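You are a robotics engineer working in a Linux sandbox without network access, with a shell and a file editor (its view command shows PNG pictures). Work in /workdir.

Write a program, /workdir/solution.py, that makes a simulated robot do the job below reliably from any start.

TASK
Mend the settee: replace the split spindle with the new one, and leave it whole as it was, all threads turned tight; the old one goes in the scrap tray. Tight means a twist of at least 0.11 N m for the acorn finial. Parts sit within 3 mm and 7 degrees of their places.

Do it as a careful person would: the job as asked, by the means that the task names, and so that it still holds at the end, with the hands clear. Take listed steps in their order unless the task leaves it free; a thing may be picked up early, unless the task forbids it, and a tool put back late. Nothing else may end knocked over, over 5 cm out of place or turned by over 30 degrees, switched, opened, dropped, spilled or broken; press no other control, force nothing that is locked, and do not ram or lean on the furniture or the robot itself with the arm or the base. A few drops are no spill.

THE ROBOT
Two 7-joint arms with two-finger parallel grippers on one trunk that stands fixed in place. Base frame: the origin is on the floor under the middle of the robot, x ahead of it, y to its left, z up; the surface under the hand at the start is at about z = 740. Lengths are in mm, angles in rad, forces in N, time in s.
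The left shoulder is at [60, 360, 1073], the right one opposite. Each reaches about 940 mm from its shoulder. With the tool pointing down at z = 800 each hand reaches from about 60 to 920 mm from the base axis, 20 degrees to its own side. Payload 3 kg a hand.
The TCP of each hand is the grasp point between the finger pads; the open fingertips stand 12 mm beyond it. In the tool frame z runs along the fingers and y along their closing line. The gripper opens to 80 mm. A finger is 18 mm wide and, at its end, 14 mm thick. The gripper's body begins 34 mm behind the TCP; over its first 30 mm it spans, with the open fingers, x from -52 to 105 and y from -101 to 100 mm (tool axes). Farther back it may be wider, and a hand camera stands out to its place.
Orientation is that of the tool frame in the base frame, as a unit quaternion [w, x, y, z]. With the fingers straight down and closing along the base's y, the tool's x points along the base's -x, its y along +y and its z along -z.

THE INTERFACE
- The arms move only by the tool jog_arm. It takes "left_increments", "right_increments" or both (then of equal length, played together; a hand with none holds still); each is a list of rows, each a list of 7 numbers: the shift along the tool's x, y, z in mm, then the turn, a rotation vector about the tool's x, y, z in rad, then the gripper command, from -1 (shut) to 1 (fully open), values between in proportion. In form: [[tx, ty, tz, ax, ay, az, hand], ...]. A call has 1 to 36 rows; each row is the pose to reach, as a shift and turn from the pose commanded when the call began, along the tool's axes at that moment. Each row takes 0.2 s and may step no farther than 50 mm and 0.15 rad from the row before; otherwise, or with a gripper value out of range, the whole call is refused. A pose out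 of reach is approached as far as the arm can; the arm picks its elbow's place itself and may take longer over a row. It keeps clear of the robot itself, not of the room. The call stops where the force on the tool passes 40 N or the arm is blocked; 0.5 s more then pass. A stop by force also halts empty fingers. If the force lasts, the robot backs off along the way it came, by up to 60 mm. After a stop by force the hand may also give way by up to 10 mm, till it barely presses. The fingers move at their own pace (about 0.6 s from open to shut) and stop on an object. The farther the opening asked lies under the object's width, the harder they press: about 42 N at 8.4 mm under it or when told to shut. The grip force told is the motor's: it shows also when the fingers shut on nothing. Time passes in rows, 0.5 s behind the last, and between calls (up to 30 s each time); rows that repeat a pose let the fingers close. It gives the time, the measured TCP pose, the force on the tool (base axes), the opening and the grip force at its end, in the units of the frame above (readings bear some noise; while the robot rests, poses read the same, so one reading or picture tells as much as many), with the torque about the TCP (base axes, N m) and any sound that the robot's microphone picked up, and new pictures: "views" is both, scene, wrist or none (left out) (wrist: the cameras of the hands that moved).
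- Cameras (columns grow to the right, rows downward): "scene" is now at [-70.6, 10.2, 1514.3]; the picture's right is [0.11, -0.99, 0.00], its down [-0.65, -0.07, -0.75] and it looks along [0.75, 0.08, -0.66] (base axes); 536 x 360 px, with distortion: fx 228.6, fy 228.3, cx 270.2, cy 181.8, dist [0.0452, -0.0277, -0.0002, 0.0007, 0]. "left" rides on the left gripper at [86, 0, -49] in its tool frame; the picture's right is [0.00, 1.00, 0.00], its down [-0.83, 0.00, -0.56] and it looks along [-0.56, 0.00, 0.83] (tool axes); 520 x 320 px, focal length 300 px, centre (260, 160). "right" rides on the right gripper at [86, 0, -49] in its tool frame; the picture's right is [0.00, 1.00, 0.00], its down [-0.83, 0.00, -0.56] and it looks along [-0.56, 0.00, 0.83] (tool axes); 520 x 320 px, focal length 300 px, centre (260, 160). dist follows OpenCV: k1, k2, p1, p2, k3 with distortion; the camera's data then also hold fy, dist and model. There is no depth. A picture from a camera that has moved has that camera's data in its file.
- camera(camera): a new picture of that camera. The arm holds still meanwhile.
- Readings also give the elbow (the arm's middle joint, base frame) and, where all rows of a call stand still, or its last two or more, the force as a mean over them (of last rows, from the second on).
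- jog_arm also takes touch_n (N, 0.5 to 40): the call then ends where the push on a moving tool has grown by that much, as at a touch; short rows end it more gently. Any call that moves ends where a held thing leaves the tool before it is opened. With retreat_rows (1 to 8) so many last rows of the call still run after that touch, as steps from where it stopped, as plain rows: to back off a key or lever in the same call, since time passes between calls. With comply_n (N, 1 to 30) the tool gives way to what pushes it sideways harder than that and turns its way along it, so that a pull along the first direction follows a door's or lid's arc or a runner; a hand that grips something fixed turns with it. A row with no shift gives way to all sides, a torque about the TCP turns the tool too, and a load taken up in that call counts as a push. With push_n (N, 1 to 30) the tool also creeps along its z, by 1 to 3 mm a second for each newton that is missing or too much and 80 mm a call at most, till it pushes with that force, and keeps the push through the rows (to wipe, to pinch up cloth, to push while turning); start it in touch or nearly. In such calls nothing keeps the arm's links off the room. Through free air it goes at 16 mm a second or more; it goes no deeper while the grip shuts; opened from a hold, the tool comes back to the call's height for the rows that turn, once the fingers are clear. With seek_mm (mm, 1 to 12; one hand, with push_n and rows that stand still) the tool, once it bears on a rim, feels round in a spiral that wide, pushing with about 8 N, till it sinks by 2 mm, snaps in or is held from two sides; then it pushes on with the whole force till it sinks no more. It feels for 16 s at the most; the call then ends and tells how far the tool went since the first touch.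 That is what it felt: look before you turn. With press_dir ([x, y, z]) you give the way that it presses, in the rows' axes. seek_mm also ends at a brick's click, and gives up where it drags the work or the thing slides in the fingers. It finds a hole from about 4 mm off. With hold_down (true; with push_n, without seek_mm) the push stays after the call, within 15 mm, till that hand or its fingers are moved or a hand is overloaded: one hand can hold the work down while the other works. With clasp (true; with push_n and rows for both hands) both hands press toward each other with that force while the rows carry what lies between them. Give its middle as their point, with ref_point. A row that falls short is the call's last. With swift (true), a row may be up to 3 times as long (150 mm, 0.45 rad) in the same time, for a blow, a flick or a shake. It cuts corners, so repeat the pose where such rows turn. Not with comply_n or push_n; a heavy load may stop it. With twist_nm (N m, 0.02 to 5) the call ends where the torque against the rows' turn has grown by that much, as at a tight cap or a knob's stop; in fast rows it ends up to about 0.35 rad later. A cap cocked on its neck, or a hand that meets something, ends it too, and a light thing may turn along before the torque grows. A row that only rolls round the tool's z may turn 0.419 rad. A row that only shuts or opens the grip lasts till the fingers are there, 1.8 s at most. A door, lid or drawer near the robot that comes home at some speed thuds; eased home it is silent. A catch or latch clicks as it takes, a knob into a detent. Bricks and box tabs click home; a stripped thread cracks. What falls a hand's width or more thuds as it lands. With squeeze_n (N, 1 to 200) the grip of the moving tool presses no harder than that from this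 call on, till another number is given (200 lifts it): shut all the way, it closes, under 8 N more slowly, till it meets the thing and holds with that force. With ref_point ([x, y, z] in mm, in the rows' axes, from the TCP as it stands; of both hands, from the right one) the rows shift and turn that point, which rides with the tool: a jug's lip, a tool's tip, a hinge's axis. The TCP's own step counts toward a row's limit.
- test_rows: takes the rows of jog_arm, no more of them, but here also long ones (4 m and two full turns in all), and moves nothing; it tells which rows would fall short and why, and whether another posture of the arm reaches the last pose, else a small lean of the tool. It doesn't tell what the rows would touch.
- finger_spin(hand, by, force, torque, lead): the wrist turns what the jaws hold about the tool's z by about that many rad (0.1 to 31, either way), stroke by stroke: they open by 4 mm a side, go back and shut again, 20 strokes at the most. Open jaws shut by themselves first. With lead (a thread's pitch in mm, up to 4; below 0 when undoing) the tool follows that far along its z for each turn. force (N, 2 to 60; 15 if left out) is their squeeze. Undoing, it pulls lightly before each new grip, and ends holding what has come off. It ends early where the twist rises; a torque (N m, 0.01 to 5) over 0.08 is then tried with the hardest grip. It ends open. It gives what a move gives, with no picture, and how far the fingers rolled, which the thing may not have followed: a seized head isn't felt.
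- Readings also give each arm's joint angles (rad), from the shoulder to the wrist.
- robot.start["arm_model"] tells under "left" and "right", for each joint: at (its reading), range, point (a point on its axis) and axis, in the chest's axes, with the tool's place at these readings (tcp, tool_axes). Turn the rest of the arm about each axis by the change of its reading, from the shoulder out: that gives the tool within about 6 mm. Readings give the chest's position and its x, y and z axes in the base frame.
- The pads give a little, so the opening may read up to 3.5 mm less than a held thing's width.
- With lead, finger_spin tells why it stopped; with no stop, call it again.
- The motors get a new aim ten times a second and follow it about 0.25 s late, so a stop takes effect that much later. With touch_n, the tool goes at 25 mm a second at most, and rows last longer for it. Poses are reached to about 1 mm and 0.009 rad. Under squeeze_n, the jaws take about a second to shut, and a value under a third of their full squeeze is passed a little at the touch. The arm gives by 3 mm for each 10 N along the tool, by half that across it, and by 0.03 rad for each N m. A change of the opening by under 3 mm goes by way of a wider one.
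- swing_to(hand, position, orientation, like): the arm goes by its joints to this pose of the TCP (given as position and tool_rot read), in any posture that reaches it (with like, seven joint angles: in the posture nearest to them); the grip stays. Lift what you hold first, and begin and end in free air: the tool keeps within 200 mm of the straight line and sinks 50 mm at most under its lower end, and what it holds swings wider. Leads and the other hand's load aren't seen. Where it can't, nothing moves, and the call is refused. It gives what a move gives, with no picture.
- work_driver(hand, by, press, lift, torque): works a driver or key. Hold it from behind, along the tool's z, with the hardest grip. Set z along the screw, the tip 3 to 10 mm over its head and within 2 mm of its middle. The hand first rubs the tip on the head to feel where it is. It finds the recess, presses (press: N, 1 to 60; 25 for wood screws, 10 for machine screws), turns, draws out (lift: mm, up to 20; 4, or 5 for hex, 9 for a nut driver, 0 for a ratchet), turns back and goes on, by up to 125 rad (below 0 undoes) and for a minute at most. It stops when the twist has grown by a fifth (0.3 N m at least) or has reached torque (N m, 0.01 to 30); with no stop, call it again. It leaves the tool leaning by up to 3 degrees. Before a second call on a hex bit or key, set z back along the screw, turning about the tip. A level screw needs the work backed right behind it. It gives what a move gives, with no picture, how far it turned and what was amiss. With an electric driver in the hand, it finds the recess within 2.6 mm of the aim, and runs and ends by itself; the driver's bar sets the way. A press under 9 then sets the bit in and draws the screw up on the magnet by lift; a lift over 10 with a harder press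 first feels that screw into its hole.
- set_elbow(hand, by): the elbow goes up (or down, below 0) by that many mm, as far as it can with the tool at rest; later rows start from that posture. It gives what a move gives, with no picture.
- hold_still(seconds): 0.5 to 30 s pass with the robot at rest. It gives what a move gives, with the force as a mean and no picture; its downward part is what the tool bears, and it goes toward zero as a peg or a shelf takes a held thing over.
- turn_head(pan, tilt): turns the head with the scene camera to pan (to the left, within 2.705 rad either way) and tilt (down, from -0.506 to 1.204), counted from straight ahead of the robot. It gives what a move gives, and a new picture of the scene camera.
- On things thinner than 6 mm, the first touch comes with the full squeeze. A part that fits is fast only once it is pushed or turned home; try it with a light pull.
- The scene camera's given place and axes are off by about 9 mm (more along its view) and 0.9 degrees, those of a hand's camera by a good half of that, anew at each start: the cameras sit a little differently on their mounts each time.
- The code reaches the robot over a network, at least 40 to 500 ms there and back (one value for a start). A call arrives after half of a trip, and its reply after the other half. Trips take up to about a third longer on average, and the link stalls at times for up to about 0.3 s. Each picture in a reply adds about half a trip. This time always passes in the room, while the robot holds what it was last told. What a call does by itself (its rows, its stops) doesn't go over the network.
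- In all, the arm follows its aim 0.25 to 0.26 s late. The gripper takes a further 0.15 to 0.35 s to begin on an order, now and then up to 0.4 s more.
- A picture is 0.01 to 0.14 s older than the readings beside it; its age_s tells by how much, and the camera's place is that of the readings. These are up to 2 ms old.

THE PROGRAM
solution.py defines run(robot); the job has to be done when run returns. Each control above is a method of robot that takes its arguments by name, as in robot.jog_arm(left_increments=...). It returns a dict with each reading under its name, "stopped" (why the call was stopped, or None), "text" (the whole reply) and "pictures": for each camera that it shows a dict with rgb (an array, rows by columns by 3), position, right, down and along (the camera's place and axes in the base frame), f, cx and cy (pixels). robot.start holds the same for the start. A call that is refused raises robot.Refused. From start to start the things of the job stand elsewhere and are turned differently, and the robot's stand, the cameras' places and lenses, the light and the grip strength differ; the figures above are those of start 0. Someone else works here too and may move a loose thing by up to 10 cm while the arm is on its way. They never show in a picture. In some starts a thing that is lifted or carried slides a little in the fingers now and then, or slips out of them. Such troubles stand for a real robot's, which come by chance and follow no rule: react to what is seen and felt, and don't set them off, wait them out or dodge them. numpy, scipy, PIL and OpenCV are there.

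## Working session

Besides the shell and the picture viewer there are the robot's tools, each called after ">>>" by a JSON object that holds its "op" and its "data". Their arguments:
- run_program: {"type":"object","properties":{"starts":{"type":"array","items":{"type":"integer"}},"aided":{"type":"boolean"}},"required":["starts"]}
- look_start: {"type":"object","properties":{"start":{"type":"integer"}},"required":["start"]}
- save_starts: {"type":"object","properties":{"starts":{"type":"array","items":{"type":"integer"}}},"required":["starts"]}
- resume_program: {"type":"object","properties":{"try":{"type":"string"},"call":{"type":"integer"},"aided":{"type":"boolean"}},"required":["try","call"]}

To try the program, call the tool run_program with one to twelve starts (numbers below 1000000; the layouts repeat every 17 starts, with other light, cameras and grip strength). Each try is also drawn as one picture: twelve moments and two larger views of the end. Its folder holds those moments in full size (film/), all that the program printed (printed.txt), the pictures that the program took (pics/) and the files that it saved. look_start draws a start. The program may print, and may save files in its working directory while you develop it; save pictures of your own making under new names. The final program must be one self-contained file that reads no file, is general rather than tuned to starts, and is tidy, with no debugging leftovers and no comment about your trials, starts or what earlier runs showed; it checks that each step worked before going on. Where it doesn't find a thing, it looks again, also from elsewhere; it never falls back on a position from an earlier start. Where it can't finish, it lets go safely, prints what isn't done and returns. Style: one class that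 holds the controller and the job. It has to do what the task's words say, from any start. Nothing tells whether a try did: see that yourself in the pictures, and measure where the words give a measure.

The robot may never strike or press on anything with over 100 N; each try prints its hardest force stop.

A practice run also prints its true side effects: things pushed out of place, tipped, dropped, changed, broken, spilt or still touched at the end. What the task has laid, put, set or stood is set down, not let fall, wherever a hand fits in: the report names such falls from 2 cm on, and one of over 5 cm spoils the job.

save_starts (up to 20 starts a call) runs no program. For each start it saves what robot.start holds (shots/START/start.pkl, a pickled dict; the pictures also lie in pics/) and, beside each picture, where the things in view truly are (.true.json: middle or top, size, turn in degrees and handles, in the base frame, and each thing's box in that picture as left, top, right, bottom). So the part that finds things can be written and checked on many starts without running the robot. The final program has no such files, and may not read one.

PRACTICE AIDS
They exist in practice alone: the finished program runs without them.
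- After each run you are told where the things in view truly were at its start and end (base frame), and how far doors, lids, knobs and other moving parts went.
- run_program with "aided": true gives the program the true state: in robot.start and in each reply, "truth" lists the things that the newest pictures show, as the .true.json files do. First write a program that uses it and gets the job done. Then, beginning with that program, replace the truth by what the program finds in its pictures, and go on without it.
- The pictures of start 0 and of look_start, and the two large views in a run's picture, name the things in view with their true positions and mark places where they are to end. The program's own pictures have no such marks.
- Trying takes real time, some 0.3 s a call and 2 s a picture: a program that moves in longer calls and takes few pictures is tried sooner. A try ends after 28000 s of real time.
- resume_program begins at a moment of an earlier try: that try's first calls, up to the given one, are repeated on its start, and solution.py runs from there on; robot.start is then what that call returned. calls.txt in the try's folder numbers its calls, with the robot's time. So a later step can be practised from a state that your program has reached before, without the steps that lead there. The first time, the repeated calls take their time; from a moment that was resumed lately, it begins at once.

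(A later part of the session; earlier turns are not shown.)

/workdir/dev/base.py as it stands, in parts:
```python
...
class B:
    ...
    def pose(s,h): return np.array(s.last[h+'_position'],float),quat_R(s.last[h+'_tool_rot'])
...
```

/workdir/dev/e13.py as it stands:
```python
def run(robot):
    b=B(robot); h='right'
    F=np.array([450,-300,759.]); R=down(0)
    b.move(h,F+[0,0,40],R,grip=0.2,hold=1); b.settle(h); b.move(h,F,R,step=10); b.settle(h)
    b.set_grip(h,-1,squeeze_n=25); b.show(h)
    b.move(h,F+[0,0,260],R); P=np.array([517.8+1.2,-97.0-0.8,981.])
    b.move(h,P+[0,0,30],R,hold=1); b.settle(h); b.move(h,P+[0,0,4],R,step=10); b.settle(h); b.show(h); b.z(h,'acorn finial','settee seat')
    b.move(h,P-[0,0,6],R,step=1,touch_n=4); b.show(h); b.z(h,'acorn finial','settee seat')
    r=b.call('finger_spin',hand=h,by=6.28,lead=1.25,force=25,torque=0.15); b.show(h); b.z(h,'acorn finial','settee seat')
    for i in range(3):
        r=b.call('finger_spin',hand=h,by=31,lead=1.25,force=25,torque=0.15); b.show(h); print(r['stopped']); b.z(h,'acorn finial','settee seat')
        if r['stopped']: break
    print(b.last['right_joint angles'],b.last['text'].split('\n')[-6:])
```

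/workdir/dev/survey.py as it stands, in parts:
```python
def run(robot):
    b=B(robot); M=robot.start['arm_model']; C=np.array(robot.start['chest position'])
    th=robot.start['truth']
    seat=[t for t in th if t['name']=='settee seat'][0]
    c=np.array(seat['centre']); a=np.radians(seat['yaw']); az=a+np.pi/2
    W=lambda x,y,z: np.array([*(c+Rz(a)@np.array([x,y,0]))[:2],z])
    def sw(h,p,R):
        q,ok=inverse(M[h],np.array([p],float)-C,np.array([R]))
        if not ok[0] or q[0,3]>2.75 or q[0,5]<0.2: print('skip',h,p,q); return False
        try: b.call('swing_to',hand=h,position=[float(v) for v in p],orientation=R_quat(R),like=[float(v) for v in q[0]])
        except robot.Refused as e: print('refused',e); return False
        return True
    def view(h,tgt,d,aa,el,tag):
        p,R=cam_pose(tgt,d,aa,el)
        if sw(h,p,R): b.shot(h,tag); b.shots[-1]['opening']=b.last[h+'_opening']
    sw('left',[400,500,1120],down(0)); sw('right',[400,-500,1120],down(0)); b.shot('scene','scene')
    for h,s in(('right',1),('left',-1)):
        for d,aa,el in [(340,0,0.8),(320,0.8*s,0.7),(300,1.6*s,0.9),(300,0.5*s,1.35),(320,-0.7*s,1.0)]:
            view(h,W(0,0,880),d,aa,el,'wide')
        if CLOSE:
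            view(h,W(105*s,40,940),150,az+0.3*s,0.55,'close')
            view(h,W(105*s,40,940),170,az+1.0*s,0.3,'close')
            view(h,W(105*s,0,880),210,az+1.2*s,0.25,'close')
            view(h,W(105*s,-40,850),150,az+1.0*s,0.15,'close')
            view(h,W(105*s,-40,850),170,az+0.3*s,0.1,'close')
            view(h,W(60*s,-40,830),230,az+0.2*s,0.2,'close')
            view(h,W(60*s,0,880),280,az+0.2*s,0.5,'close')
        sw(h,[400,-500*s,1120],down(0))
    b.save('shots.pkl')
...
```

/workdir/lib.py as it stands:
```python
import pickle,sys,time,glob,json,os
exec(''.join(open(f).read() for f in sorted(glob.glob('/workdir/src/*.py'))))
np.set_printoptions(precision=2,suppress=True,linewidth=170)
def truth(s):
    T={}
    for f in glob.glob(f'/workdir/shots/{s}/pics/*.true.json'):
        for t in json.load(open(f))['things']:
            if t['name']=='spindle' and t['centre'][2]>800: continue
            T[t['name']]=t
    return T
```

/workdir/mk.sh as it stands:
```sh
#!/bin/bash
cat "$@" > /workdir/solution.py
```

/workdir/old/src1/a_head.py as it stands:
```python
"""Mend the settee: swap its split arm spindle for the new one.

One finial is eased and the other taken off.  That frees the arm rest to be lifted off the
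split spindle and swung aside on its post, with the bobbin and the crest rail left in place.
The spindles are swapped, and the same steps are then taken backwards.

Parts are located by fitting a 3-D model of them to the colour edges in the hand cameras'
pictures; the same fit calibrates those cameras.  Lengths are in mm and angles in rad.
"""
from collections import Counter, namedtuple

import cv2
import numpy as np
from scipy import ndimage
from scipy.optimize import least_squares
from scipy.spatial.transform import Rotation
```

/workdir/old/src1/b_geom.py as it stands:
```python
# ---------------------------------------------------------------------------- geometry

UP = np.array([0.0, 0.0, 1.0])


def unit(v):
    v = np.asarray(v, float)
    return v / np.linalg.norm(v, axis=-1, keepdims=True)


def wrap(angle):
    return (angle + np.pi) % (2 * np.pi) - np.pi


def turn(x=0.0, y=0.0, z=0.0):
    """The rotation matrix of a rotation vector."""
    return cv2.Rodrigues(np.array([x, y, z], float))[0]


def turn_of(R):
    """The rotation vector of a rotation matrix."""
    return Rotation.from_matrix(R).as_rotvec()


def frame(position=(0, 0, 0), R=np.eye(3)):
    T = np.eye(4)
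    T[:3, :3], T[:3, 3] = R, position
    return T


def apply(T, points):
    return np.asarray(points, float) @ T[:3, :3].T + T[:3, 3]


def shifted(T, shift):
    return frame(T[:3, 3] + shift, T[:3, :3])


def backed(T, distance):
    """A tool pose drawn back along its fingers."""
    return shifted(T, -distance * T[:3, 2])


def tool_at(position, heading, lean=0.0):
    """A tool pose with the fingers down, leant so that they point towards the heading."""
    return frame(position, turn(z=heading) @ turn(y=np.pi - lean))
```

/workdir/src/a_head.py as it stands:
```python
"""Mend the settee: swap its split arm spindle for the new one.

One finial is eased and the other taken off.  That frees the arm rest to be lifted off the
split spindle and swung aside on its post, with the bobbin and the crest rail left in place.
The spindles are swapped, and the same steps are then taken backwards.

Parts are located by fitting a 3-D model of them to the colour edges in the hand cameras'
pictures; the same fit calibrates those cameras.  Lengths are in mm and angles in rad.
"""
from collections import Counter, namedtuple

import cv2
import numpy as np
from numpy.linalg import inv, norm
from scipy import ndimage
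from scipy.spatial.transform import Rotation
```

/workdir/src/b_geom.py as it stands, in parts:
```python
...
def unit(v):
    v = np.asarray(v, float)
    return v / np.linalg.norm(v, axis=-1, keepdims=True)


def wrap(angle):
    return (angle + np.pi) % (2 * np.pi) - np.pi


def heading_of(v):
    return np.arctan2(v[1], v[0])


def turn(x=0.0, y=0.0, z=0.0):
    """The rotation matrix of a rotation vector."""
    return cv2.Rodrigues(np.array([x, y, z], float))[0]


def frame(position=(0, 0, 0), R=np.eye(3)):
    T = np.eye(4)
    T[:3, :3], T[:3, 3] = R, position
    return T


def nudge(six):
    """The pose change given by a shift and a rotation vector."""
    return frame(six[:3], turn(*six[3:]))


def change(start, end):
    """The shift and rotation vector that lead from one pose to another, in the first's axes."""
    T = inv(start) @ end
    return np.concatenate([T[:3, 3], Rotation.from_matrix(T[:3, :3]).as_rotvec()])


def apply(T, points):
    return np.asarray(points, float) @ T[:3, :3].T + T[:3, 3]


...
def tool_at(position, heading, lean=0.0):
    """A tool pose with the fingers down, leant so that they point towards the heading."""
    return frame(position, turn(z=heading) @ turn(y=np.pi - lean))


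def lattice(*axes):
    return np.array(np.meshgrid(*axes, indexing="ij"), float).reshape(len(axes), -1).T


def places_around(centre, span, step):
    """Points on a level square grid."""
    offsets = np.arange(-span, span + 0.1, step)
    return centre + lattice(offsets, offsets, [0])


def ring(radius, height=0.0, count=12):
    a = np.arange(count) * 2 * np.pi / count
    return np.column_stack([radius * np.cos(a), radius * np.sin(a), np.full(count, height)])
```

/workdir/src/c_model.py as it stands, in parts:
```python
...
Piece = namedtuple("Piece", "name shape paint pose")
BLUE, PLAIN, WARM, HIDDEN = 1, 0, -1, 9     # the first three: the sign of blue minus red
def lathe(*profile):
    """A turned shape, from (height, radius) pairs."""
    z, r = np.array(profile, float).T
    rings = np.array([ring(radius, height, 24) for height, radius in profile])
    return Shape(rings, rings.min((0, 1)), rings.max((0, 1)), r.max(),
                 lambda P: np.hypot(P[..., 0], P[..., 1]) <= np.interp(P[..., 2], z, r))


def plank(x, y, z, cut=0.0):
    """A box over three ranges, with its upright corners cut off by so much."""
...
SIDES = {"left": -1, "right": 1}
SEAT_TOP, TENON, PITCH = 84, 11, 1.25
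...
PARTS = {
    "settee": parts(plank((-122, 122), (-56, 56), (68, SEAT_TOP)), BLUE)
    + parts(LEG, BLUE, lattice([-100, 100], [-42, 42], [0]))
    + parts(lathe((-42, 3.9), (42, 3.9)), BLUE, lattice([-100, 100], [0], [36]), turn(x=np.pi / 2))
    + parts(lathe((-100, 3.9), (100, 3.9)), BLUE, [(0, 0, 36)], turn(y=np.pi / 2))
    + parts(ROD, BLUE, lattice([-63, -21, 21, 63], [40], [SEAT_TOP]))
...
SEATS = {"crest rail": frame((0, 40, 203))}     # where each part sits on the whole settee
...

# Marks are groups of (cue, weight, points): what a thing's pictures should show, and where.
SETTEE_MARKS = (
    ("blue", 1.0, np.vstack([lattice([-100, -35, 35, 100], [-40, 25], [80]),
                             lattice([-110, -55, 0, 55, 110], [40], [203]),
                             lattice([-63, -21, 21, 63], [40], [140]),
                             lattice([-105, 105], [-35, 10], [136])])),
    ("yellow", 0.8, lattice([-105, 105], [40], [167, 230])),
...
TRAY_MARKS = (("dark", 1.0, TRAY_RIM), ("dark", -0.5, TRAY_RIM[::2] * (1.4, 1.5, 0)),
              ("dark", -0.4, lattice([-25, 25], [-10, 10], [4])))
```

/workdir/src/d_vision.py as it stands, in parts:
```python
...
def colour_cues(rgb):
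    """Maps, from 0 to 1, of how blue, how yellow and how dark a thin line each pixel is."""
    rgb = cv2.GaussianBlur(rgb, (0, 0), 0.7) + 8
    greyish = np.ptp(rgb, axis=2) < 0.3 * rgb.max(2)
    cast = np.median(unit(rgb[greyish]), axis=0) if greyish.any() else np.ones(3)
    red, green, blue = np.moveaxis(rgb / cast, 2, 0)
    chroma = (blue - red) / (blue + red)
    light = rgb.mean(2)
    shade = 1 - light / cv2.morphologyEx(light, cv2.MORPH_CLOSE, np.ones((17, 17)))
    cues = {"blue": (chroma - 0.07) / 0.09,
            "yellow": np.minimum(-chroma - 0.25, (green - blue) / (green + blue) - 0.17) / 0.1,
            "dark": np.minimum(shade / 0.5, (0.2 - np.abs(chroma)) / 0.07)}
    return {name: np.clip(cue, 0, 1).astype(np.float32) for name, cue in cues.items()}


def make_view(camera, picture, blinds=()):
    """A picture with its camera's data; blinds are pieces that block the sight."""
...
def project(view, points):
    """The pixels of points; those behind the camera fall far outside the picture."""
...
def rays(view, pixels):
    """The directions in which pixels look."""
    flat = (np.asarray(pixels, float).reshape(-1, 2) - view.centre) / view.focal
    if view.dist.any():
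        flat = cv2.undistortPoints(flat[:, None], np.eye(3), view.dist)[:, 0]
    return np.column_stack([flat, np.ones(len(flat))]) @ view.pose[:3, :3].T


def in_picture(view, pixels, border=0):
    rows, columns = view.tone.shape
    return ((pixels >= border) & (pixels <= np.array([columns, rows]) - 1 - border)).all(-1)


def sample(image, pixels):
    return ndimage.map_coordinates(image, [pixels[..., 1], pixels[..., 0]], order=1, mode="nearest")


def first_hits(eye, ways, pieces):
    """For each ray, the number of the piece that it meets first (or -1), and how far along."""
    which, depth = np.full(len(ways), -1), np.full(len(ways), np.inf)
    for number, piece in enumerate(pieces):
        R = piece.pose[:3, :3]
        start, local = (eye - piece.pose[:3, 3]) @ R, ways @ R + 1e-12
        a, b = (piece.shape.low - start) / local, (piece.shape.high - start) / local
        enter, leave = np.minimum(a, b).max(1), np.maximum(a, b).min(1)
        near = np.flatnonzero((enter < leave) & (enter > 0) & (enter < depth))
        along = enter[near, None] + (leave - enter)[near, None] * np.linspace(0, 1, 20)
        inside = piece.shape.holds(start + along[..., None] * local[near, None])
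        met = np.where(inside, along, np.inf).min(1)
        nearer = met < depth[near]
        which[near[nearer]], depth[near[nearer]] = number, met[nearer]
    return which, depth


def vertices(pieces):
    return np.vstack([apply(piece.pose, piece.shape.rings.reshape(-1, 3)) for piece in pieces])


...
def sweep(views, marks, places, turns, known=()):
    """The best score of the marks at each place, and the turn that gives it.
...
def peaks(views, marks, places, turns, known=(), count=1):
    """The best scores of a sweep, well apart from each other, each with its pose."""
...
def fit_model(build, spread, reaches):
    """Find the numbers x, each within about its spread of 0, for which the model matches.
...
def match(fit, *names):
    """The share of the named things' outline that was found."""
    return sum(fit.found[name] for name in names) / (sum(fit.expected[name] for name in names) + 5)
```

```bash
cd /workdir; python3 - <<'E'
s=open('src/d_vision.py').read()
s=s.replace('''    """Maps, from 0 to 1, of how blue, how yellow and how dark a thin line each pixel is."""''','''    """Maps, from 0 to 1, of what is blue, yellow, bare wood, a thin dark line or plain table."""''')
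s=s.replace('''            "dark": np.minimum(shade / 0.5, (0.2 - np.abs(chroma)) / 0.07)}''','''            "wood": (-chroma - 0.08) / 0.12,
            "dark": shade / 0.5,
            "bare": 2 - np.max([np.abs(chroma) / 0.06, shade / 0.12,
                                np.abs(np.log(light / np.median(light))) / 0.45], axis=0)}''')
s=s.replace('''        start, local = (eye - piece.pose[:3, 3]) @ R, ways @ R + 1e-12
''','''        local = ways @ R + 1e-12
        start = np.broadcast_to((eye - piece.pose[:3, 3]) @ R, local.shape)
''').replace("piece.shape.holds(start + along","piece.shape.holds(start[near, None] + along").replace("np.linalg.norm","norm")
open('src/d_vision.py','w').write(s)
s=open('src/b_geom.py').read().replace("np.linalg.norm","norm")
open('src/b_geom.py','w').write(s)
s=open('src/c_model.py').read()
s=s.rstrip('\n')+'''
SPOT_MARKS = (("bare", 1.0, np.vstack([ring(12, count=4), ring(35, count=10), ring(60, count=16)])),)
SPINDLE_CORE = np.vstack([lattice([0], [0], [-20, -11, 11, 20]), ring(6, count=4)])
SPINDLE_HALO = np.vstack([ring(17, -15, 6), ring(17, 15, 6), lattice([0], [0], [-42, 42])])
SPINDLE_TIPS = lattice([0], [0], [-31, -27, 27, 31])
NEW_MARKS = (("blue", 1.0, SPINDLE_CORE), ("blue", -0.7, SPINDLE_HALO), ("wood", 0.3, SPINDLE_TIPS))
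SPLIT_MARKS = (("wood", 1.0, SPINDLE_TIPS), ("wood", -0.7, SPINDLE_HALO),
               ("blue", -0.5, SPINDLE_CORE), ("dark", 0.3, SPINDLE_CORE))
FINIAL_MARKS = (("yellow", 1.0, np.vstack([ring(8, -18, 4), ring(11, -2, 6), [(0, 0, 11)]])),
                ("yellow", -0.7, np.vstack([ring(20, -2, 8), ring(13, 14, 4), ring(6, -26, 3)])))


'''
open('src/c_model.py','w').write(s)
E
cat > src/e_arm.py <<'E'
# ---------------------------------------------------------------------------- the arms

HANDS = ("left", "right")
CAMERA_AT, CAMERA_DIP = np.array([86.0, 0.0, -49.0]), 0.9725    # the dip with the fingers down
PALM = np.vstack([lattice([-14, 14], np.linspace(-89, 89, 11), [-48, -70, -91], [14]),
                  lattice([-39], [-6, 6], [-52, -72], [13]),
                  np.column_stack([ring(78, -130), np.full(12, 25)]),
                  [(90, 0, -58, 24), (55, 0, -65, 20), (0, 0, -135, 50), (0, 0, -210, 55)]])
FINGER = np.array([(-3, 7, 5, 7), (3, 7, 5, 7), (0, 9, -6, 10), (0, 12, -17, 12), (0, 14, -28, 13)])
HAND_BULK = lathe((-300, 120), (12, 120))


def hand_balls(opening):
    """Balls (x, y, z, radius) that cover a hand, in its tool frame."""
    finger = FINGER + (0, opening / 2, 0, 0)
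    return np.vstack([PALM, finger, finger * (1, -1, 1, 1)])


def balls_of(pieces):
    """Balls that cover turned pieces."""
    return np.array([(*apply(piece.pose, (0, 0, z)), r) for piece in pieces
                     for r, _, z in piece.shape.rings[:, 0]]).reshape(-1, 4)


def gaps(centres, radii, pieces):
    """How far each ball stays from the nearest piece."""
    nearest = np.full(centres.shape[:-1], np.inf)
    for piece in pieces:
        low, high, rounding = piece.shape.low, piece.shape.high, piece.shape.rounding
        out = np.abs(apply(inv(piece.pose), centres) - (low + high) / 2) - (high - low) / 2
        aside = norm(np.maximum(out[..., :2] + rounding, 0), axis=-1) - rounding
        nearest = np.minimum(nearest, np.hypot(np.maximum(aside, 0), np.maximum(out[..., 2], 0)))
    return nearest - radii


def viewpoint(target, distance, heading, dip):
    """The tool pose whose camera looks at a point along a heading, so far below the horizon."""
    along = turn(z=heading) @ (np.cos(dip), 0, -np.sin(dip))
    return tool_at(target - distance * along, heading, CAMERA_DIP - dip) @ frame(-CAMERA_AT)


def forward(model, q):
    """Joint points, joint axes and tool poses for a batch of joint angles (chest frame)."""
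    R, t = np.tile(np.eye(3), (len(q), 1, 1)), np.zeros((len(q), 3))
    points, axes = [], []
    for j, (point, axis) in enumerate(zip(np.array(model["point"]), unit(model["axis"]))):
        points.append(R @ point + t)
        axes.append(R @ axis)
        R = R @ Rotation.from_rotvec(np.outer(q[:, j] - model["at"][j], axis)).as_matrix()
        t = points[-1] - R @ point
    tools = np.tile(np.eye(4), (len(q), 1, 1))
    tools[:, :3, :3], tools[:, :3, 3] = R @ np.array(model["tool_axes"]).T, R @ model["tcp"] + t
    return np.stack(points, 1), np.stack(axes, 1), tools


def inverse(model, poses):
    """Elbow-up joint angles for a batch of tool poses (chest frame), and their ease.

    The ease is the angle left to the nearest limit or singular posture; -1 out of reach.
    """
    low, high = np.array(model["range"]).T
    bearing = heading_of((poses[:, :3, 3] - model["point"][0]).T)
    heading = heading_of(poses[:, :2, 1].T) - np.pi / 2
    sense, middle = np.sign(model["axis"][0][2]), (low[6] + high[6]) / 2
    q = np.tile([0.0, 0.2, 0.0, 1.7, 0.0, 1.2, 0.0], (len(poses), 1))
    q[:, 0], q[:, 6] = bearing * sense, middle + wrap((bearing - heading) * sense - middle)
    for step in range(36):
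        points, axes, tools = forward(model, q)
        twist = Rotation.from_matrix(poses[:, :3, :3] @ tools[:, :3, :3].transpose(0, 2, 1))
        error = np.hstack([(poses - tools)[:, :3, 3] / 400, twist.as_rotvec()])
        J = np.concatenate([np.cross(axes, tools[:, None, :3, 3] - points) / 400, axes], 2)
        solver = J @ inv(J.transpose(0, 2, 1) @ J + 1e-3 * np.eye(6))
        pull = -q * [0.0, 0.0, 0.5, 0.0, 0.08, 0.0, 0.0] * (step < 28)
        move = pull + np.einsum("nji,ni->nj", solver, error - np.einsum("nji,nj->ni", J, pull))
        q = np.clip(q + np.clip(move, -0.3, 0.3), low + 0.05, high - 0.05)
    low[3], high[3], low[5] = 0.5, 2.88, 0.12
    ease = np.minimum(q - low, high - q).min(1)
    return q, np.where(norm(error, axis=1) < 3e-3, ease, -1)


E
cat > /tmp/a.py <<'E'
exec(open('/workdir/lib.py').read())
for s in range(17):
    S=pickle.load(open(f'shots/{s}/start.pkl','rb')); T=truth(s); c=T['settee seat']
    X=frame((*c['centre'][:2],740),turn(z=np.radians(c['yaw']))); out=[]
    for n in('left finial','right finial'):
        p=(X@SEATS[n])[:3,3]
        for h in HANDS:
            M=S['arm_model'][h]; d=p-[0,0,1073]-M['point'][0]
            q,e=inverse(M,np.array([tool_at(p-[0,0,1073-z],heading_of(d)) for z in(0,60)]))
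            out.append(f"{h[0]} {norm(d[:2]):.0f} {e[0]:.2f} {e[1]:.2f}")
    print(s,' | '.join(out))
E
python3 /tmp/a.py
```

```text
0 l 626 0.81 0.94 | r 818 -1.00 -1.00 | l 792 0.26 -1.00 | r 803 -1.00 -1.00
1 l 588 0.76 0.90 | r 791 0.27 -1.00 | l 758 0.65 0.53 | r 773 0.50 0.36
2 l 727 0.87 0.78 | r 877 -1.00 -1.00 | l 660 0.86 0.99 | r 672 0.88 1.01
3 l 467 0.42 0.49 | r 630 0.81 0.95 | l 585 0.76 0.89 | r 470 0.43 0.50
4 l 520 0.60 0.66 | r 656 0.86 0.98 | l 648 0.84 0.97 | r 526 0.62 0.68
5 l 596 0.77 0.91 | r 731 0.84 0.76 | l 732 0.83 0.75 | r 646 0.84 0.97
6 l 778 0.46 0.30 | r 771 0.52 0.39 | l 816 -1.00 -1.00 | r 619 0.80 0.93
7 l 695 0.93 0.98 | r 784 0.38 0.16 | l 739 0.79 0.70 | r 626 0.81 0.94
8 l 710 0.96 0.89 | r 768 0.56 0.43 | l 813 -1.00 -1.00 | r 666 0.87 1.00
9 l 649 0.84 0.97 | r 706 0.95 0.92 | l 794 0.21 -1.00 | r 639 0.83 0.96
10 l 808 -1.00 -1.00 | r 802 -1.00 -1.00 | l 856 -1.00 -1.00 | r 663 0.87 1.00
11 l 702 0.94 0.94 | r 755 0.67 0.56 | l 750 0.71 0.61 | r 598 0.77 0.91
12 l 804 -1.00 -1.00 | r 867 -1.00 -1.00 | l 776 0.47 0.32 | r 681 0.90 1.03
13 l 600 0.77 0.91 | r 670 0.88 1.01 | l 741 0.78 0.68 | r 579 0.75 0.88
14 l 708 0.95 0.91 | r 660 0.86 0.99 | l 749 0.72 0.62 | r 489 0.49 0.56
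15 l 767 0.56 0.44 | r 857 -1.00 -1.00 | l 815 -1.00 -1.00 | r 719 0.92 0.84
16 l 508 0.55 0.62 | r 598 0.77 0.91 | l 717 0.93 0.85 | r 648 0.84 0.97
```

```bash
cd /workdir; cat > src/f_control.py <<'E'
# ---------------------------------------------------------------------------- the job

TABLE = 740.0
HOMES = {hand: tool_at((400, -500 * sign, 1160), 0.85 * sign) for hand, sign in SIDES.items()}
HOVER = 60          # the hand waits this far from a grasp while it takes its last look
CLUTTER = 40        # the height allowed for things on the table that are not in the model
BERTH = 28          # the room kept around everything while travelling
REACH = 775         # from the shoulder, with the fingers straight down over a finial
SQUEEZE = 30
TIGHT = 0.16        # N m, with a margin over the twist that the finials need
SWUNG = 0.9         # the arm rest stands aside by this angle

# Spreads: how far a thing may be from where it is thought to be (shifts, then turns).
SLID = (6, 6, 0, 0, 0, 0.04)
LOOSE = (6, 6, 6, 0.15, 0.15, 0.15)
MOUNT = (4, 4, 4, 0.01, 0.01, 0.01)


class Mender:
    """The controller of both arms, a model of the things on the table, and the job."""

    def __init__(self, robot):
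        self.robot, self.now = robot, robot.start
        self.arms = robot.start["arm_model"]
        self.aims = {hand: self.tool(hand) for hand in HANDS}
        self.grips = {hand: 1.0 for hand in HANDS}
        self.hand = "right"         # the one that is at work; the other stays at home
        self.table = TABLE
        self.poses = {f"{camera} camera": np.eye(4) for camera in ("scene", *HANDS)}
        self.parents = {}           # for each known thing: "settee", a hand, or None for the table
        self.sign = 0               # the side of the split spindle
        self.arm_rest = self.bobbin = self.finial = self.far_finial = self.socket = None
        self.first_place = self.detour = None

    # ------------------------------------------------------------------------ moving

    def call(self, control, **arguments):
        self.now = getattr(self.robot, control)(**arguments)
        return self.now["stopped"]

    def tool(self, hand):
        w, x, y, z = self.now[f"{hand}_tool_rot"]
        return frame(self.now[f"{hand}_position"], Rotation.from_quat([x, y, z, w]).as_matrix())

    def opening(self, hand):
        return self.now[f"{hand}_opening"]

    def chest(self):
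        return frame(self.now["chest position"], np.transpose(self.now["chest axes"]))

    def from_shoulder(self, hand, point):
        return point - apply(self.chest(), self.arms[hand]["point"][0])

    def solve(self, hand, poses):
        return inverse(self.arms[hand], inv(self.chest()) @ np.reshape(poses, (-1, 4, 4)))

    def glide(self, *poses, step=30, **options):
        """Move the tool in straight lines through the poses; False if it was stopped."""
        hand, path = self.hand, [self.aims[self.hand]]
        for pose in poses:
            start, move = path[-1], change(path[-1], pose)
            count = int(max(norm(move[:3]) / step, norm(move[3:]) * 300 / step)) + 1
            path += [start @ nudge(move * k / count) for k in range(1, count + 1)]
        for first in range(1, len(path), 36):
            part = path[first:first + 36]
            rows = [[*change(self.aims[hand], pose).tolist(), self.grips[hand]] for pose in part]
            stopped = self.call("jog_arm", **{f"{hand}_increments": rows}, **options)
            if stopped or "out of reach" in self.now["text"]:
                self.aims[hand] = self.tool(hand)
                return False
            self.aims[hand] = part[-1]
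        return True

    def settle(self, pose):
        """Move to a pose, and work off what the arm falls short by."""
        for _ in range(4):
            if not self.glide(pose, step=15):
                raise RuntimeError("the hand was stopped on its way")
            error = change(pose, self.tool(self.hand))
            if norm(error[:3]) < 0.6 and norm(error[3:]) < 0.006:
                return
            self.aims[self.hand] = pose @ nudge(0.6 * error)

    def grip(self, opening, squeeze=SQUEEZE):
        self.grips[self.hand] = opening / 40 - 1
        self.glide(self.aims[self.hand], squeeze_n=squeeze)

    def room(self, hand, q, balls, obstacles):
        """The tool poses at some joint angles, and the gap of each ball of the hand and forearm."""
        points, _, tools = forward(self.arms[hand], q)
        points, tools = apply(self.chest(), points), self.chest() @ tools
        forearm = np.linspace(points[:, 3], points[:, 5], 5, axis=1)
        centres = balls[:, :3] @ tools[:, :3, :3].transpose(0, 2, 1) + tools[:, None, :3, 3]
        return tools, gaps(np.hstack([centres, forearm]), np.append(balls[:, 3], [65] * 5), obstacles)

    def rate(self, hand, options, opening, without=(), clutter=0, least=1.5):
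        """The cost of each option, a run of tool poses; infinite where the hand can't follow it."""
        options = np.array(options)
        count, length = options.shape[:2]
        q, ease = self.solve(hand, options)
        ease = ease.reshape(count, length).min(1)
        smooth = (np.abs(np.diff(q.reshape(count, length, 7), axis=1)) < 1.3).all((1, 2))
        able = (ease > 0.12) & smooth
        costs = np.full(count, np.inf)
        if able.any():
            gap = self.room(hand, q[np.repeat(able, length)], hand_balls(opening),
                            self.obstacles(hand, without, clutter))[1].reshape(able.sum(), -1)
            tight = (np.clip(1 - gap / (least + 20), 0, 1) ** 3).sum(1) / length
            strain = np.clip(1 - ease[able] / 0.6, 0, 1) ** 2
            costs[able] = np.where(gap.min(1) > least, tight + 3 * strain, np.inf)
        return costs

    def choose(self, options, opening, costs=0.0, hands=HANDS, **limits):
        """Put the hand to work that has the cheapest option, and give that option's number."""
        totals = np.array([self.rate(hand, options, opening, **limits) + costs
                           + 0.2 * (hand != self.hand) for hand in hands])
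        if not np.isfinite(totals).any():
            raise RuntimeError("no hand can get there")
        which, number = np.unravel_index(totals.argmin(), totals.shape)
        self.use(hands[which])
        return number

    def route(self, goal):
        """Joint angles and tool poses to swing through, clear of everything, up to a goal."""
        hand = self.hand
        held = [piece._replace(pose=inv(self.tool(hand)) @ piece.pose)
                for piece in self.pieces(self.held())]
        balls = np.vstack([hand_balls(self.opening(hand)), balls_of(held)])
        obstacles = self.obstacles(hand, self.held(), CLUTTER)
        poses = [self.tool(hand), goal]
        poses += [away(pose, distance) for pose in poses for away in (raised, backed)
                  for distance in (50, 130, 250)]
        poses += [HOMES[hand], tool_at((480, 0, 1170), 0)]
        q, ease = self.solve(hand, poses)
        if ease[1] < 0:
            raise RuntimeError("the place is out of reach")
        q[0] = self.now[f"{hand}_joint angles"]
        needs = np.full(len(q), float(BERTH))
        needs[:2] = np.minimum(self.room(hand, q[:2], balls, obstacles)[1].min(1) - 2, BERTH)

        @lru_cache(None)
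        def clear(a, b):
            way = np.linspace(q[a], q[b], int(np.abs(q[a] - q[b]).max() / 0.05) + 8)
            tools, gap = self.room(hand, way, balls, obstacles)
            path = tools[:, :3, 3]
            need = np.minimum(needs[a] + 0.08 * norm(path - path[0], axis=1),
                              needs[b] + 0.08 * norm(path - path[-1], axis=1))
            bulge = norm(path - np.linspace(path[0], path[-1], len(path)), axis=1).max()
            return ((gap.min(1) >= np.minimum(need, BERTH)).all() and bulge < 180
                    and path[:, 2].min() > path[[0, -1], 2].min() - 35)

        stops = [k for k in range(2, len(q)) if ease[k] > 0.1]
        for count in range(4):
            ways = [(0, *between, 1) for between in permutations(stops, count)]
            for way in sorted(ways, key=lambda way: norm(np.diff(q[list(way)], axis=0), axis=1).sum()):
                if all(clear(a, b) for a, b in zip(way, way[1:])):
                    return [(q[k], poses[k]) for k in way[1:]]
        raise RuntimeError("there is no free way for the arm")

    def go(self, goal):
        """Travel to a pose in free air."""
        if (np.abs(change(self.tool(self.hand), goal)) < (1, 1, 1, 0.01, 0.01, 0.01)).all():
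            return
        for q, pose in self.route(goal):
            x, y, z, w = Rotation.from_matrix(pose[:3, :3]).as_quat().tolist()
            stopped = self.call("swing_to", hand=self.hand, position=pose[:3, 3].tolist(),
                                orientation=[w, x, y, z], like=q.tolist())
            self.aims[self.hand] = self.tool(self.hand)
            if stopped:
                raise RuntimeError(stopped)

    def use(self, hand):
        if hand != self.hand:
            self.go(HOMES[self.hand])
            self.hand = hand

    def spin(self, turns, **options):
        """Turn a finial along its thread; gives the reason if that ended early."""
        left, stopped = 2 * np.pi * abs(turns), None
        while left > 0.3 and not stopped:
            stopped = self.call("finger_spin", hand=self.hand, force=25,
                                by=float(np.copysign(min(left, 31), turns)),
                                lead=float(np.copysign(PITCH, turns)), **options)
            left -= max(abs(self.now["fingers rolled"]), 1)
        self.aims[self.hand] = self.tool(self.hand)
        holding = self.now[f"{self.hand}_finger_force"] > 5
        self.grips[self.hand] = -1.0 if holding else self.opening(self.hand) / 40 - 1
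        return stopped

    # ------------------------------------------------------------------------ the model

    def base_of(self, parent, poses):
        return self.tool(parent) if parent in HANDS else poses.get(parent, np.eye(4))

    def where(self, name, poses=None):
        poses = poses or self.poses
        return self.base_of(self.parents[name], poses) @ poses[name]

    def note(self, name, pose, parent=None):
        """Record a thing's pose (base frame), and what it moves with."""
        self.poses[name], self.parents[name] = inv(self.base_of(parent, self.poses)) @ pose, parent

    def held(self):
        return [name for name, parent in self.parents.items() if parent == self.hand]

    def fitted(self):
        return ["settee"] + [name for name, parent in self.parents.items() if parent == "settee"]

    def pieces(self, names, poses=None):
        places = {name: self.where(name, poses) for name in names}
        return [Piece(name, shape, paint, place @ offset) for name, place in places.items()
                for shape, paint, offset in PARTS[name]]

    def others(self, names, poses=None):
        return self.pieces([name for name in self.parents if name not in names], poses)

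    def obstacles(self, hand, without=(), clutter=0):
        """The known things, the table, the other hand, and the unknown room around the work."""
        wide, tall = (-3000, 3000), (0, self.table + 270)
        blocks = [plank(wide, wide, (0, self.table + clutter) if self.parents else tall)]
        if self.parents:
            corners = vertices(self.others([]))
            low, high = corners.min(0), corners.max(0)
            blocks += [plank((high[0] + 75, 3000), wide, tall), plank(wide, (high[1] + 170, 3000), tall),
                       plank(wide, (-3000, low[1] - 220), tall)]
        other = self.tool(HANDS[hand == "left"])
        return (self.others(without) + [Piece("room", block, HIDDEN, np.eye(4)) for block in blocks]
                + [Piece("hand", HAND_BULK, HIDDEN, other if hand == self.hand else HOMES[self.hand])])

    # ------------------------------------------------------------------------ looking

    def picture(self, camera=None):
        camera = camera or self.hand
        picture, blinds = self.robot.camera(camera=camera)["pictures"][camera], []
        if camera in HANDS:
            half = self.opening(camera) / 2
            blinds = [Piece("finger", plank((-12, 12), (side * (half - 2), side * (half + 32)), (-45, 14)),
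                            HIDDEN, self.tool(camera)) for side in (-1, 1)]
        return make_view(f"{camera} camera", picture, blinds)

    def look(self, target, distance, heading, dip):
        """A picture of a point, from as near to the wished viewpoint as the hand gets."""
        tweaks = lattice([0, 0.3, 0.7], [0, -0.4, 0.4, -0.9, 0.9, -1.5, 1.5], [0, -0.2, 0.25, 0.55])
        poses = [viewpoint(target, distance * (1 + far), heading + aside, min(dip + down, 1.5))
                 for far, aside, down in tweaks]
        eyes = np.array([apply(pose, CAMERA_AT) for pose in poses])
        hidden = first_hits(eyes, target - eyes, self.others(self.held()))[1] < 0.8
        costs = np.abs(tweaks) @ (2, 1, 2) + 1.5 * hidden
        self.go(poses[self.choose([[pose] for pose in poses], self.opening(self.hand), costs,
                                  [self.hand], without=self.held(), clutter=CLUTTER, least=BERTH)])
        view = self.picture()
        return view._replace(blinds=view.blinds + [piece._replace(paint=HIDDEN)
                                                   for piece in self.pieces(self.held())])

    def look_around(self, target, distance, *angles):
        """Pictures from (heading, dip) pairs, the headings counted from the arm's own bearing."""
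        bearing = heading_of(self.from_shoulder(self.hand, target))
        return [self.look(target, distance, bearing + aside, dip) for aside, dip in angles]

    def mounted(self, views, poses=None):
        return [view._replace(pose=view.pose @ (poses or self.poses)[view.camera]) for view in views]

    def refit(self, views, spreads, reaches=(14, 7, 4, 2)):
        """Correct the poses of things, or the mounts of cameras, by some views."""
        table = np.array(list(spreads.values()), float)
        absent = [name for name in self.held() if name not in spreads]

        def corrected(x):
            moves, poses = np.zeros_like(table), dict(self.poses)
            moves[table > 0] = x
            for name, move in zip(spreads, moves):
                T = poses[name]
                poses[name] = frame(T[:3, 3] + move[:3], turn(*move[3:]) @ T[:3, :3])
            return poses

        def build(x):
            poses = corrected(x)
            return self.others(absent, poses), self.mounted(views, poses)

        fit = fit_model(build, table[table > 0], reaches)
        self.poses = corrected(fit.x)
        return fit

    def search(self, views, marks, places, turns, without, count=1):
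        return peaks(self.mounted(views), marks, places, turns,
                     self.others([*without, *self.held()]), count)

    def table_places(self, step, height=0.0):
        places = places_around(np.array([600, 0, self.table + height]), 520, step)
        return places[np.abs(places[:, 0] - 600) < 340]

    def overviews(self):
        """Fresh pictures of the whole table, then of its parts from other places."""
        for hand in sorted(HANDS, key=lambda hand: hand != self.hand):
            if not self.held():
                self.use(hand)
                self.go(HOMES[hand])
        yield [self.picture(camera) for camera in ("scene", *HANDS)]
        for x, y in ((700, 0), (600, -250), (600, 250), (420, 0)):
            if not self.held():
                self.use("left" if y > 0 else "right")
            yield self.look_around(np.array([x, y, self.table]), 480, (-0.5, 1.1), (0.5, 1.3))

E
cat > src/g_find.py <<'E'
    # ------------------------------------------------------------------------ finding things

    def follow_settee(self, views, spreads=None):
        """Fit the settee to wide views, with a search if it has moved far; False if that fails."""
        spreads, before = {"settee": SLID, **(spreads or {})}, self.poses
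        for span in (0, 130):
            if span:
                pose = before["settee"]
                turns = [turn(z=a) @ pose[:3, :3] for a in np.arange(-9, 10) * 0.08]
                [(_, pose)] = self.search(views, SETTEE_MARKS, places_around(pose[:3, 3], span, 6.5),
                                          turns, self.fitted())
                self.note("settee", pose)
            if match(self.refit(views, spreads), "settee", "crest rail") > 0.6:
                return True
            self.poses = dict(before)
        return False

    def find_settee(self):
        """Find the settee and calibrate both hand cameras on it; gives the views taken."""
        self.parents = {}
        for views in self.overviews():
            [(score, pose)] = self.search(views, SETTEE_MARKS, self.table_places(16),
                                          [turn(z=a) for a in np.arange(24) * np.pi / 12], [])
            if score > 0.6:
                break
        else:
            raise RuntimeError("the settee is nowhere to be seen")
        self.note("settee", pose)
        for name, seat in SEATS.items():
            self.note(name, pose @ seat, "settee")
        standing, views = (6, 6, 3, 0, 0, 0.04), []
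        for hand, sign in SIDES.items():
            self.use(hand)
            wide = self.look_around(apply(self.where("settee"), (0, 0, 130)), 350,
                                    (-0.6 * sign, 0.9), (0, 1.35), (0.8 * sign, 0.75))
            if not self.follow_settee(wide, {"settee": standing, f"{hand} camera": MOUNT}):
                raise RuntimeError("what was seen is not the settee")
            views += wide + [self.look_at_settee((105 * sign, 40, 200), 160, 0.4 * sign, 0.6),
                             self.look_at_settee((105 * sign, -30, 110), 170, 0.8 * sign, 0.35)]
        fit = self.refit(views, {"settee": standing, "left camera": MOUNT, "right camera": MOUNT},
                         (6, 4, 2, 2))
        if match(fit, "settee", "crest rail") < 0.65:
            raise RuntimeError("the views of the settee do not agree")
        self.table = self.where("settee")[2, 3]
        return views

    def facing(self):
        """The heading of someone who stands before the settee."""
        return heading_of(self.where("settee")[:3, 1])

    def look_at_settee(self, point, distance, aside, dip):
        return self.look(apply(self.where("settee"), point), distance, self.facing() + aside, dip)

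    def blueness(self, views, name):
        """How blue a spindle looks, where the views show it."""
        pieces, values = self.others([]), []
        for view in self.mounted(views):
            pixels = project(view, apply(self.where(name), lattice([0], [0], range(-9, 10, 3))))
            pixels = pixels[in_picture(view, pixels, 3)]
            hits = first_hits(view.pose[:3, 3], rays(view, pixels), pieces + view.blinds)[0]
            own = [0 <= hit < len(pieces) and pieces[hit].name == name for hit in hits]
            values.extend(sample(view.cues["blue"], pixels[own]))
        if len(values) < 3:
            raise RuntimeError(f"the {name} is hidden")
        return np.mean(values)

    def find(self, name, views=None):
        """Find a loose thing: in the views given or near its last place, then anywhere."""
        last = self.where(name)[:3, 3] if name in self.parents else None
        self.parents.pop(name, None)
        if views is None and last is not None:
            views = self.look_around(np.append(last[:2], self.table), 380, (-0.4, 1.1), (0.5, 1.25))
        if name == "scrap tray":
            marks, examine = TRAY_MARKS, self.examine_tray
            places, turns = self.table_places(8), [turn(z=a) for a in np.arange(12) * np.pi / 12]
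        else:
            marks, examine = MARKS[name], partial(self.examine_part, name)
            places, turns = self.table_places(6, 22), [np.eye(3)]
        for seen in chain([views] if views else [], self.overviews()):
            for score, pose in self.search(seen, marks, places, turns, [], 3):
                if score > 0.15 and examine(pose):
                    return
                self.parents.pop(name, None)
        raise RuntimeError(f"the {name} is nowhere to be seen")

    def nearer_hand(self, point):
        if not self.held():
            self.use(min(HANDS, key=lambda hand: norm(self.from_shoulder(hand, point))
                         + 100 * (hand != self.hand)))

    def examine_tray(self, guess):
        """Take a closer look at what may be the tray, and note it if it is."""
        self.nearer_hand(guess[:3, 3])
        self.note("scrap tray", guess)
        views = self.look_around(guess[:3, 3], 340, (0, 1.3))
        turns = [turn(z=a) @ guess[:3, :3] for a in np.arange(-6, 7) * 0.05]
        [(score, pose)] = self.search(views, TRAY_MARKS, places_around(guess[:3, 3], 30, 2), turns,
                                      ["scrap tray"])
        self.note("scrap tray", pose)
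        return score > 0.35

    def examine_part(self, name, guess):
        """Take a closer look at what may be a loose part, and note it if it is."""
        self.nearer_hand(guess[:3, 3])
        self.note(name, guess)
        views = self.look_around(guess[:3, 3], 230, (-0.55, 0.75), (0.55, 0.75))
        places = guess[:3, 3] + lattice(*[np.arange(-32, 33, 4)] * 2, np.arange(-16, 29, 4))
        [(_, pose)] = self.search(views, MARKS[name], places, [np.eye(3)], [name])
        self.note(name, pose)
        return match(self.refit(views, {name: (6, 6, 6, 0, 0, 0)}, (7, 4, 2)), name) > 0.55

    def free_spot(self):
        """A bare place on the table, near the settee, where the finial can wait."""
        post = self.where(self.finial)[:3, 3]
        middle = apply(self.where("settee"), (100 * self.sign, -120, 0))
        views = self.mounted(self.look_around(middle, 480, (-0.4, 1.2), (0.4, 1.35)))
        places = places_around(middle, 200, 20)
        bare = sweep(views, SPOT_MARKS, places, [np.eye(3)], self.others([]))[0]
        apart = gaps(places + 20 * UP, 0, self.others([]))
        good = (bare > bare.max() - 0.12) & (bare > 0.6) & (apart > 80)
        if not good.any():
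            raise RuntimeError("there is no free place for the finial")
        costs = norm(places - post, axis=1) / 200 - 5 * bare - np.minimum(apart, 140) / 60
        return places[good][np.argsort(costs[good])[:12]]

    def survey(self):
        views = self.find_settee()
        blue = {word: self.blueness(views, f"{word} spindle") for word in SIDES}
        split, sound = sorted(blue, key=blue.get)
        if blue[sound] - blue[split] < 0.4:
            raise RuntimeError("it is unclear which spindle is split")
        self.sign, self.socket = SIDES[split], SEATS[f"{split} spindle"]
        self.arm_rest, self.bobbin = f"{split} arm rest", f"{split} bobbin"
        self.finial, self.far_finial = f"{split} finial", f"{sound} finial"
        self.note("split spindle", self.where(f"{split} spindle"), "settee")
        del self.parents[f"{split} spindle"]
        self.first_place = self.where("settee")
        self.find("scrap tray", views)
        self.find("new spindle", views)

E
python3 - <<'E'
s=open('/workdir/src/c_model.py').read().rstrip('\n')
s+='''
MARKS = {"new spindle": NEW_MARKS, "split spindle": SPLIT_MARKS,
         "left finial": FINIAL_MARKS, "right finial": FINIAL_MARKS}


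'''
open('/workdir/src/c_model.py','w').write(s)
s=open('/workdir/src/a_head.py').read()
s=s.replace("from collections import Counter, namedtuple\n","from collections import Counter, namedtuple\nfrom functools import lru_cache, partial\nfrom itertools import chain, permutations\n")
open('/workdir/src/a_head.py','w').write(s)
E
cat > dev/dbg.py <<'E'

import pickle, time, traceback, os
np.set_printoptions(precision=1, suppress=True, linewidth=170)
class Proxy:
    def __init__(s, r): s.r = r; s.n = 0; s.start = r.start; s.Refused = r.Refused; s.truth = None; s.pics = 0
    def __getattr__(s, k):
        f = getattr(s.r, k)
        def g(**a):
            s.n += 1
            if k == 'camera': s.pics += 1
            out = f(**a)
            if out.get('truth'): s.truth = out['truth']
            return out
        return g
class Dev(Mender):
    verbose = 1
    def __init__(s, robot):
        s.logf = open('log.txt', 'w'); s.shots = []
        super().__init__(Proxy(robot))
    def log(s, *a):
        print(f"#{s.robot.n} t{s.now['time']:.0f}", *a, file=s.logf, flush=True)
    def call(s, control, **a):
        try: st = super().call(control, **a)
        except s.robot.Refused as e: s.log('REFUSED', control, e); raise
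        h = s.hand
        if st or 'out of reach' in s.now['text'] or control == 'finger_spin' or s.verbose > 1 or 'touch_n' in a:
            s.log(control, h, s.now[h + '_position'], 'F', s.now[h + '_wrist_force'], 'T', s.now[h + '_ft_torque'], 'op', s.opening(h), s.now.get('fingers rolled', ''), (st or '')[:150], [l[:200] for l in s.now['text'].split('\n') if 'out of reach' in l or l.startswith('sound')])
        if control == 'swing_to':
            d = np.abs(np.array(a['like']) - s.now[h + '_joint angles']).max()
            if d > 0.1: s.log('swing posture off', d, a['like'], s.now[h + '_joint angles'])
        return st
    def brief(s, n):
        T = s.poses[n]; r = Rotation.from_matrix(T[:3, :3]).as_rotvec()
        if n in SEATS and s.parents.get(n) == 'settee': return f"{n} d{T[:3, 3] - SEATS[n][:3, 3]} r{np.degrees(r)}"
        return f"{n} {T[:3, 3]} r{np.degrees(r)}"
    def refit(s, views, spreads, *a, **k):
        t = time.time(); f = super().refit(views, spreads, *a, **k)
        s.log(f'refit {len(views)}v {time.time() - t:.1f}s settee {match(f, "settee", "crest rail"):.2f} |', ' | '.join(f"{s.brief(n)} m{match(f, n):.2f}/{f.expected[n]}" for n in spreads))
        return f
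    def search(s, views, marks, places, turns, without, count=1):
        t = time.time(); r = super().search(views, marks, places, turns, without, count)
        s.log(f'search {len(views)}v {marks[0][0]} {time.time() - t:.1f}s', [(round(float(sc), 2), p[:3, 3].round().tolist()) for sc, p in r])
        return r
    def picture(s, camera=None):
        v = super().picture(camera)
        s.shots.append(dict(n=s.robot.n, view=v._replace(rgb=v.rgb.astype(np.uint8), tone=None, cues=None, blinds=[])._asdict(), tool=s.tool(s.hand), hand=s.hand, opening=s.opening(s.hand), poses=dict(s.poses), parents=dict(s.parents), truth=s.robot.truth))
        return v
    def route(s, goal):
        t = time.time(); r = super().route(goal)
        if len(r) > 1 or time.time() - t > 1: s.log(f'route {len(r)} legs {time.time() - t:.1f}s')
        return r
    def blueness(s, v, n):
        b = super().blueness(v, n); s.log('blueness', n, round(float(b), 2)); return b
    KEYS = 'aims grips hand table poses parents sign arm_rest bobbin finial far_finial socket first_place detour'.split()
    def save(s, tag):
        pickle.dump({k: getattr(s, k) for k in s.KEYS}, open(f'state_{s.robot.n}.pkl', 'wb')); s.log('=====', tag, 'state saved')
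    def load(s, path):
        s.__dict__.update(pickle.load(open(path, 'rb')))
    def finish(s):
        pickle.dump(s.shots, open('shots.pkl', 'wb')); print('calls', s.robot.n, 'pics', s.robot.pics, 'time', s.now['time'])
E
cat > dev/r_survey.py <<'E'
def run(robot):
    m = Dev(robot)
    try:
        m.survey(); m.save('survey'); m.use('right'); m.log('spots', m.free_spot()[:3].tolist())
        print(m.brief('settee'), m.brief('new spindle'), m.brief('scrap tray'), m.sign)
    except Exception: print(traceback.format_exc())
    m.finish()
E
./mk.sh src/*.py dev/dbg.py dev/r_survey.py; python3 -c "import solution"
```

```text
(no output)
```

>>> {"op": "run_program", "data": {"starts": [0,3]}}

```text
start 0: the program ran to its end; ended at 75 s after 41 calls; force stops 0; side effects: none; picture: runs/016_start0/film.png
truly, at the start (base frame, mm): settee seat middle [683.0, 82.0, 851.0], turned -59.0 degrees; long back rod middle [685.0, 156.0, 878.0], turned -59.0 degrees; long back rod middle [706.0, 120.0, 878.0], turned -59.0 degrees; long back rod middle [728.0, 84.0, 878.0], turned -59.0 degrees; long back rod middle [749.0, 48.0, 878.0], turned -59.0 degrees; spindle middle [595.0, 151.0, 847.0], turned -59.0 degrees; spindle middle [642.0, 327.0, 774.0], turned 174.0 degrees; arm rest middle [629.0, 172.0, 876.0], turned -59.0 degrees; post bobbin middle [663.0, 192.0, 907.0], turned -59.0 degrees; arm rest middle [737.0, -8.0, 876.0], turned -59.0 degrees; post bobbin middle [771.0, 12.0, 907.0], turned -59.0 degrees; crest rail middle [717.0, 102.0, 943.0], turned -59.0 degrees; acorn finial middle [663.0, 192.0, 972.0], turned -59.0 degrees; acorn finial middle [771.0, 12.0, 972.0], turned -59.0 degrees; split spindle middle [702.0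, -29.0, 847.0], turned -59.0 degrees; doll scrap tray top [690.0, -150.0, 744.0], turned -90.0 degrees
truly, at the end (base frame, mm): settee seat middle [683.0, 82.0, 851.0], turned -59.0 degrees; long back rod middle [685.0, 156.0, 878.0], turned -59.0 degrees; long back rod middle [706.0, 120.0, 878.0], turned -59.0 degrees; long back rod middle [728.0, 84.0, 878.0], turned -59.0 degrees; long back rod middle [749.0, 48.0, 878.0], turned -59.0 degrees; spindle middle [595.0, 151.0, 847.0], turned -59.0 degrees; spindle middle [642.0, 327.0, 774.0], turned 174.0 degrees; arm rest middle [629.0, 172.0, 876.0], turned -59.0 degrees; post bobbin middle [663.0, 192.0, 907.0], turned -59.0 degrees; arm rest middle [737.0, -8.0, 876.0], turned -59.0 degrees; post bobbin middle [771.0, 12.0, 907.0], turned -59.0 degrees; crest rail middle [717.0, 102.0, 943.0], turned -59.0 degrees; acorn finial middle [663.0, 192.0, 972.0], turned -59.0 degrees; acorn finial middle [771.0, 12.0, 972.0], turned -59.0 degrees; split spindle middle [702.0, -29.0, 847.0], turned -59.0 degrees; doll scrap tray top [690.0, -150.0, 744.0], turned -90.0 degrees
settee [683.   81.9 739.5] r[  0.    0.  -59.3] new spindle [642.8 327.4 773.7] r[0. 0. 0.] scrap tray [ 690.  -150.   739.5] r[ 0.  0. 90.] 1
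calls 41 pics 18 time 74.3

start 3: the program ran to its end; ended at 68 s after 39 calls; force stops 0; side effects: none; picture: runs/016_start3/film.png
truly, at the start (base frame, mm): settee seat middle [412.0, 24.0, 851.0], turned -96.0 degrees; long back rod middle [458.0, 83.0, 878.0], turned -96.0 degrees; long back rod middle [454.0, 41.0, 878.0], turned -96.0 degrees; long back rod middle [450.0, -1.0, 878.0], turned -96.0 degrees; long back rod middle [445.0, -43.0, 878.0], turned -96.0 degrees; spindle middle [383.0, 133.0, 847.0], turned -96.0 degrees; spindle middle [675.0, -21.0, 774.0], turned -170.0 degrees; arm rest middle [423.0, 129.0, 876.0], turned -96.0 degrees; post bobbin middle [462.0, 125.0, 907.0], turned -96.0 degrees; arm rest middle [401.0, -80.0, 876.0], turned -96.0 degrees; post bobbin middle [441.0, -84.0, 907.0], turned -96.0 degrees; crest rail middle [452.0, 20.0, 943.0], turned -96.0 degrees; acorn finial middle [462.0, 125.0, 972.0], turned -96.0 degrees; acorn finial middle [441.0, -84.0, 972.0], turned -96.0 degrees; split spindle middle [361.0, -76.0, 847.0], turned -96.0 degrees; doll scrap tray top [667.0, -115.0, 744.0], turned 16.0 degrees
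truly, at the end (base frame, mm): settee seat middle [412.0, 24.0, 851.0], turned -96.0 degrees; long back rod middle [458.0, 83.0, 878.0], turned -96.0 degrees; long back rod middle [454.0, 41.0, 878.0], turned -96.0 degrees; long back rod middle [450.0, -1.0, 878.0], turned -96.0 degrees; long back rod middle [445.0, -43.0, 878.0], turned -96.0 degrees; spindle middle [383.0, 133.0, 847.0], turned -96.0 degrees; spindle middle [675.0, -21.0, 774.0], turned -170.0 degrees; arm rest middle [423.0, 129.0, 876.0], turned -96.0 degrees; post bobbin middle [462.0, 125.0, 907.0], turned -96.0 degrees; arm rest middle [401.0, -80.0, 876.0], turned -96.0 degrees; post bobbin middle [441.0, -84.0, 907.0], turned -96.0 degrees; crest rail middle [452.0, 20.0, 943.0], turned -96.0 degrees; acorn finial middle [462.0, 125.0, 972.0], turned -96.0 degrees; acorn finial middle [441.0, -84.0, 972.0], turned -96.0 degrees; split spindle middle [361.0, -76.0, 847.0], turned -96.0 degrees; doll scrap tray top [667.0, -115.0, 744.0], turned 16.0 degrees
settee [412.2  24.4 738.5] r[ -0.   -0.  -96.1] new spindle [674.8 -20.8 772.9] r[0. 0. 0.] scrap tray [ 668.  -116.   738.5] r[ 0.  0. 15.] 1
calls 39 pics 18 time 67.8
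```

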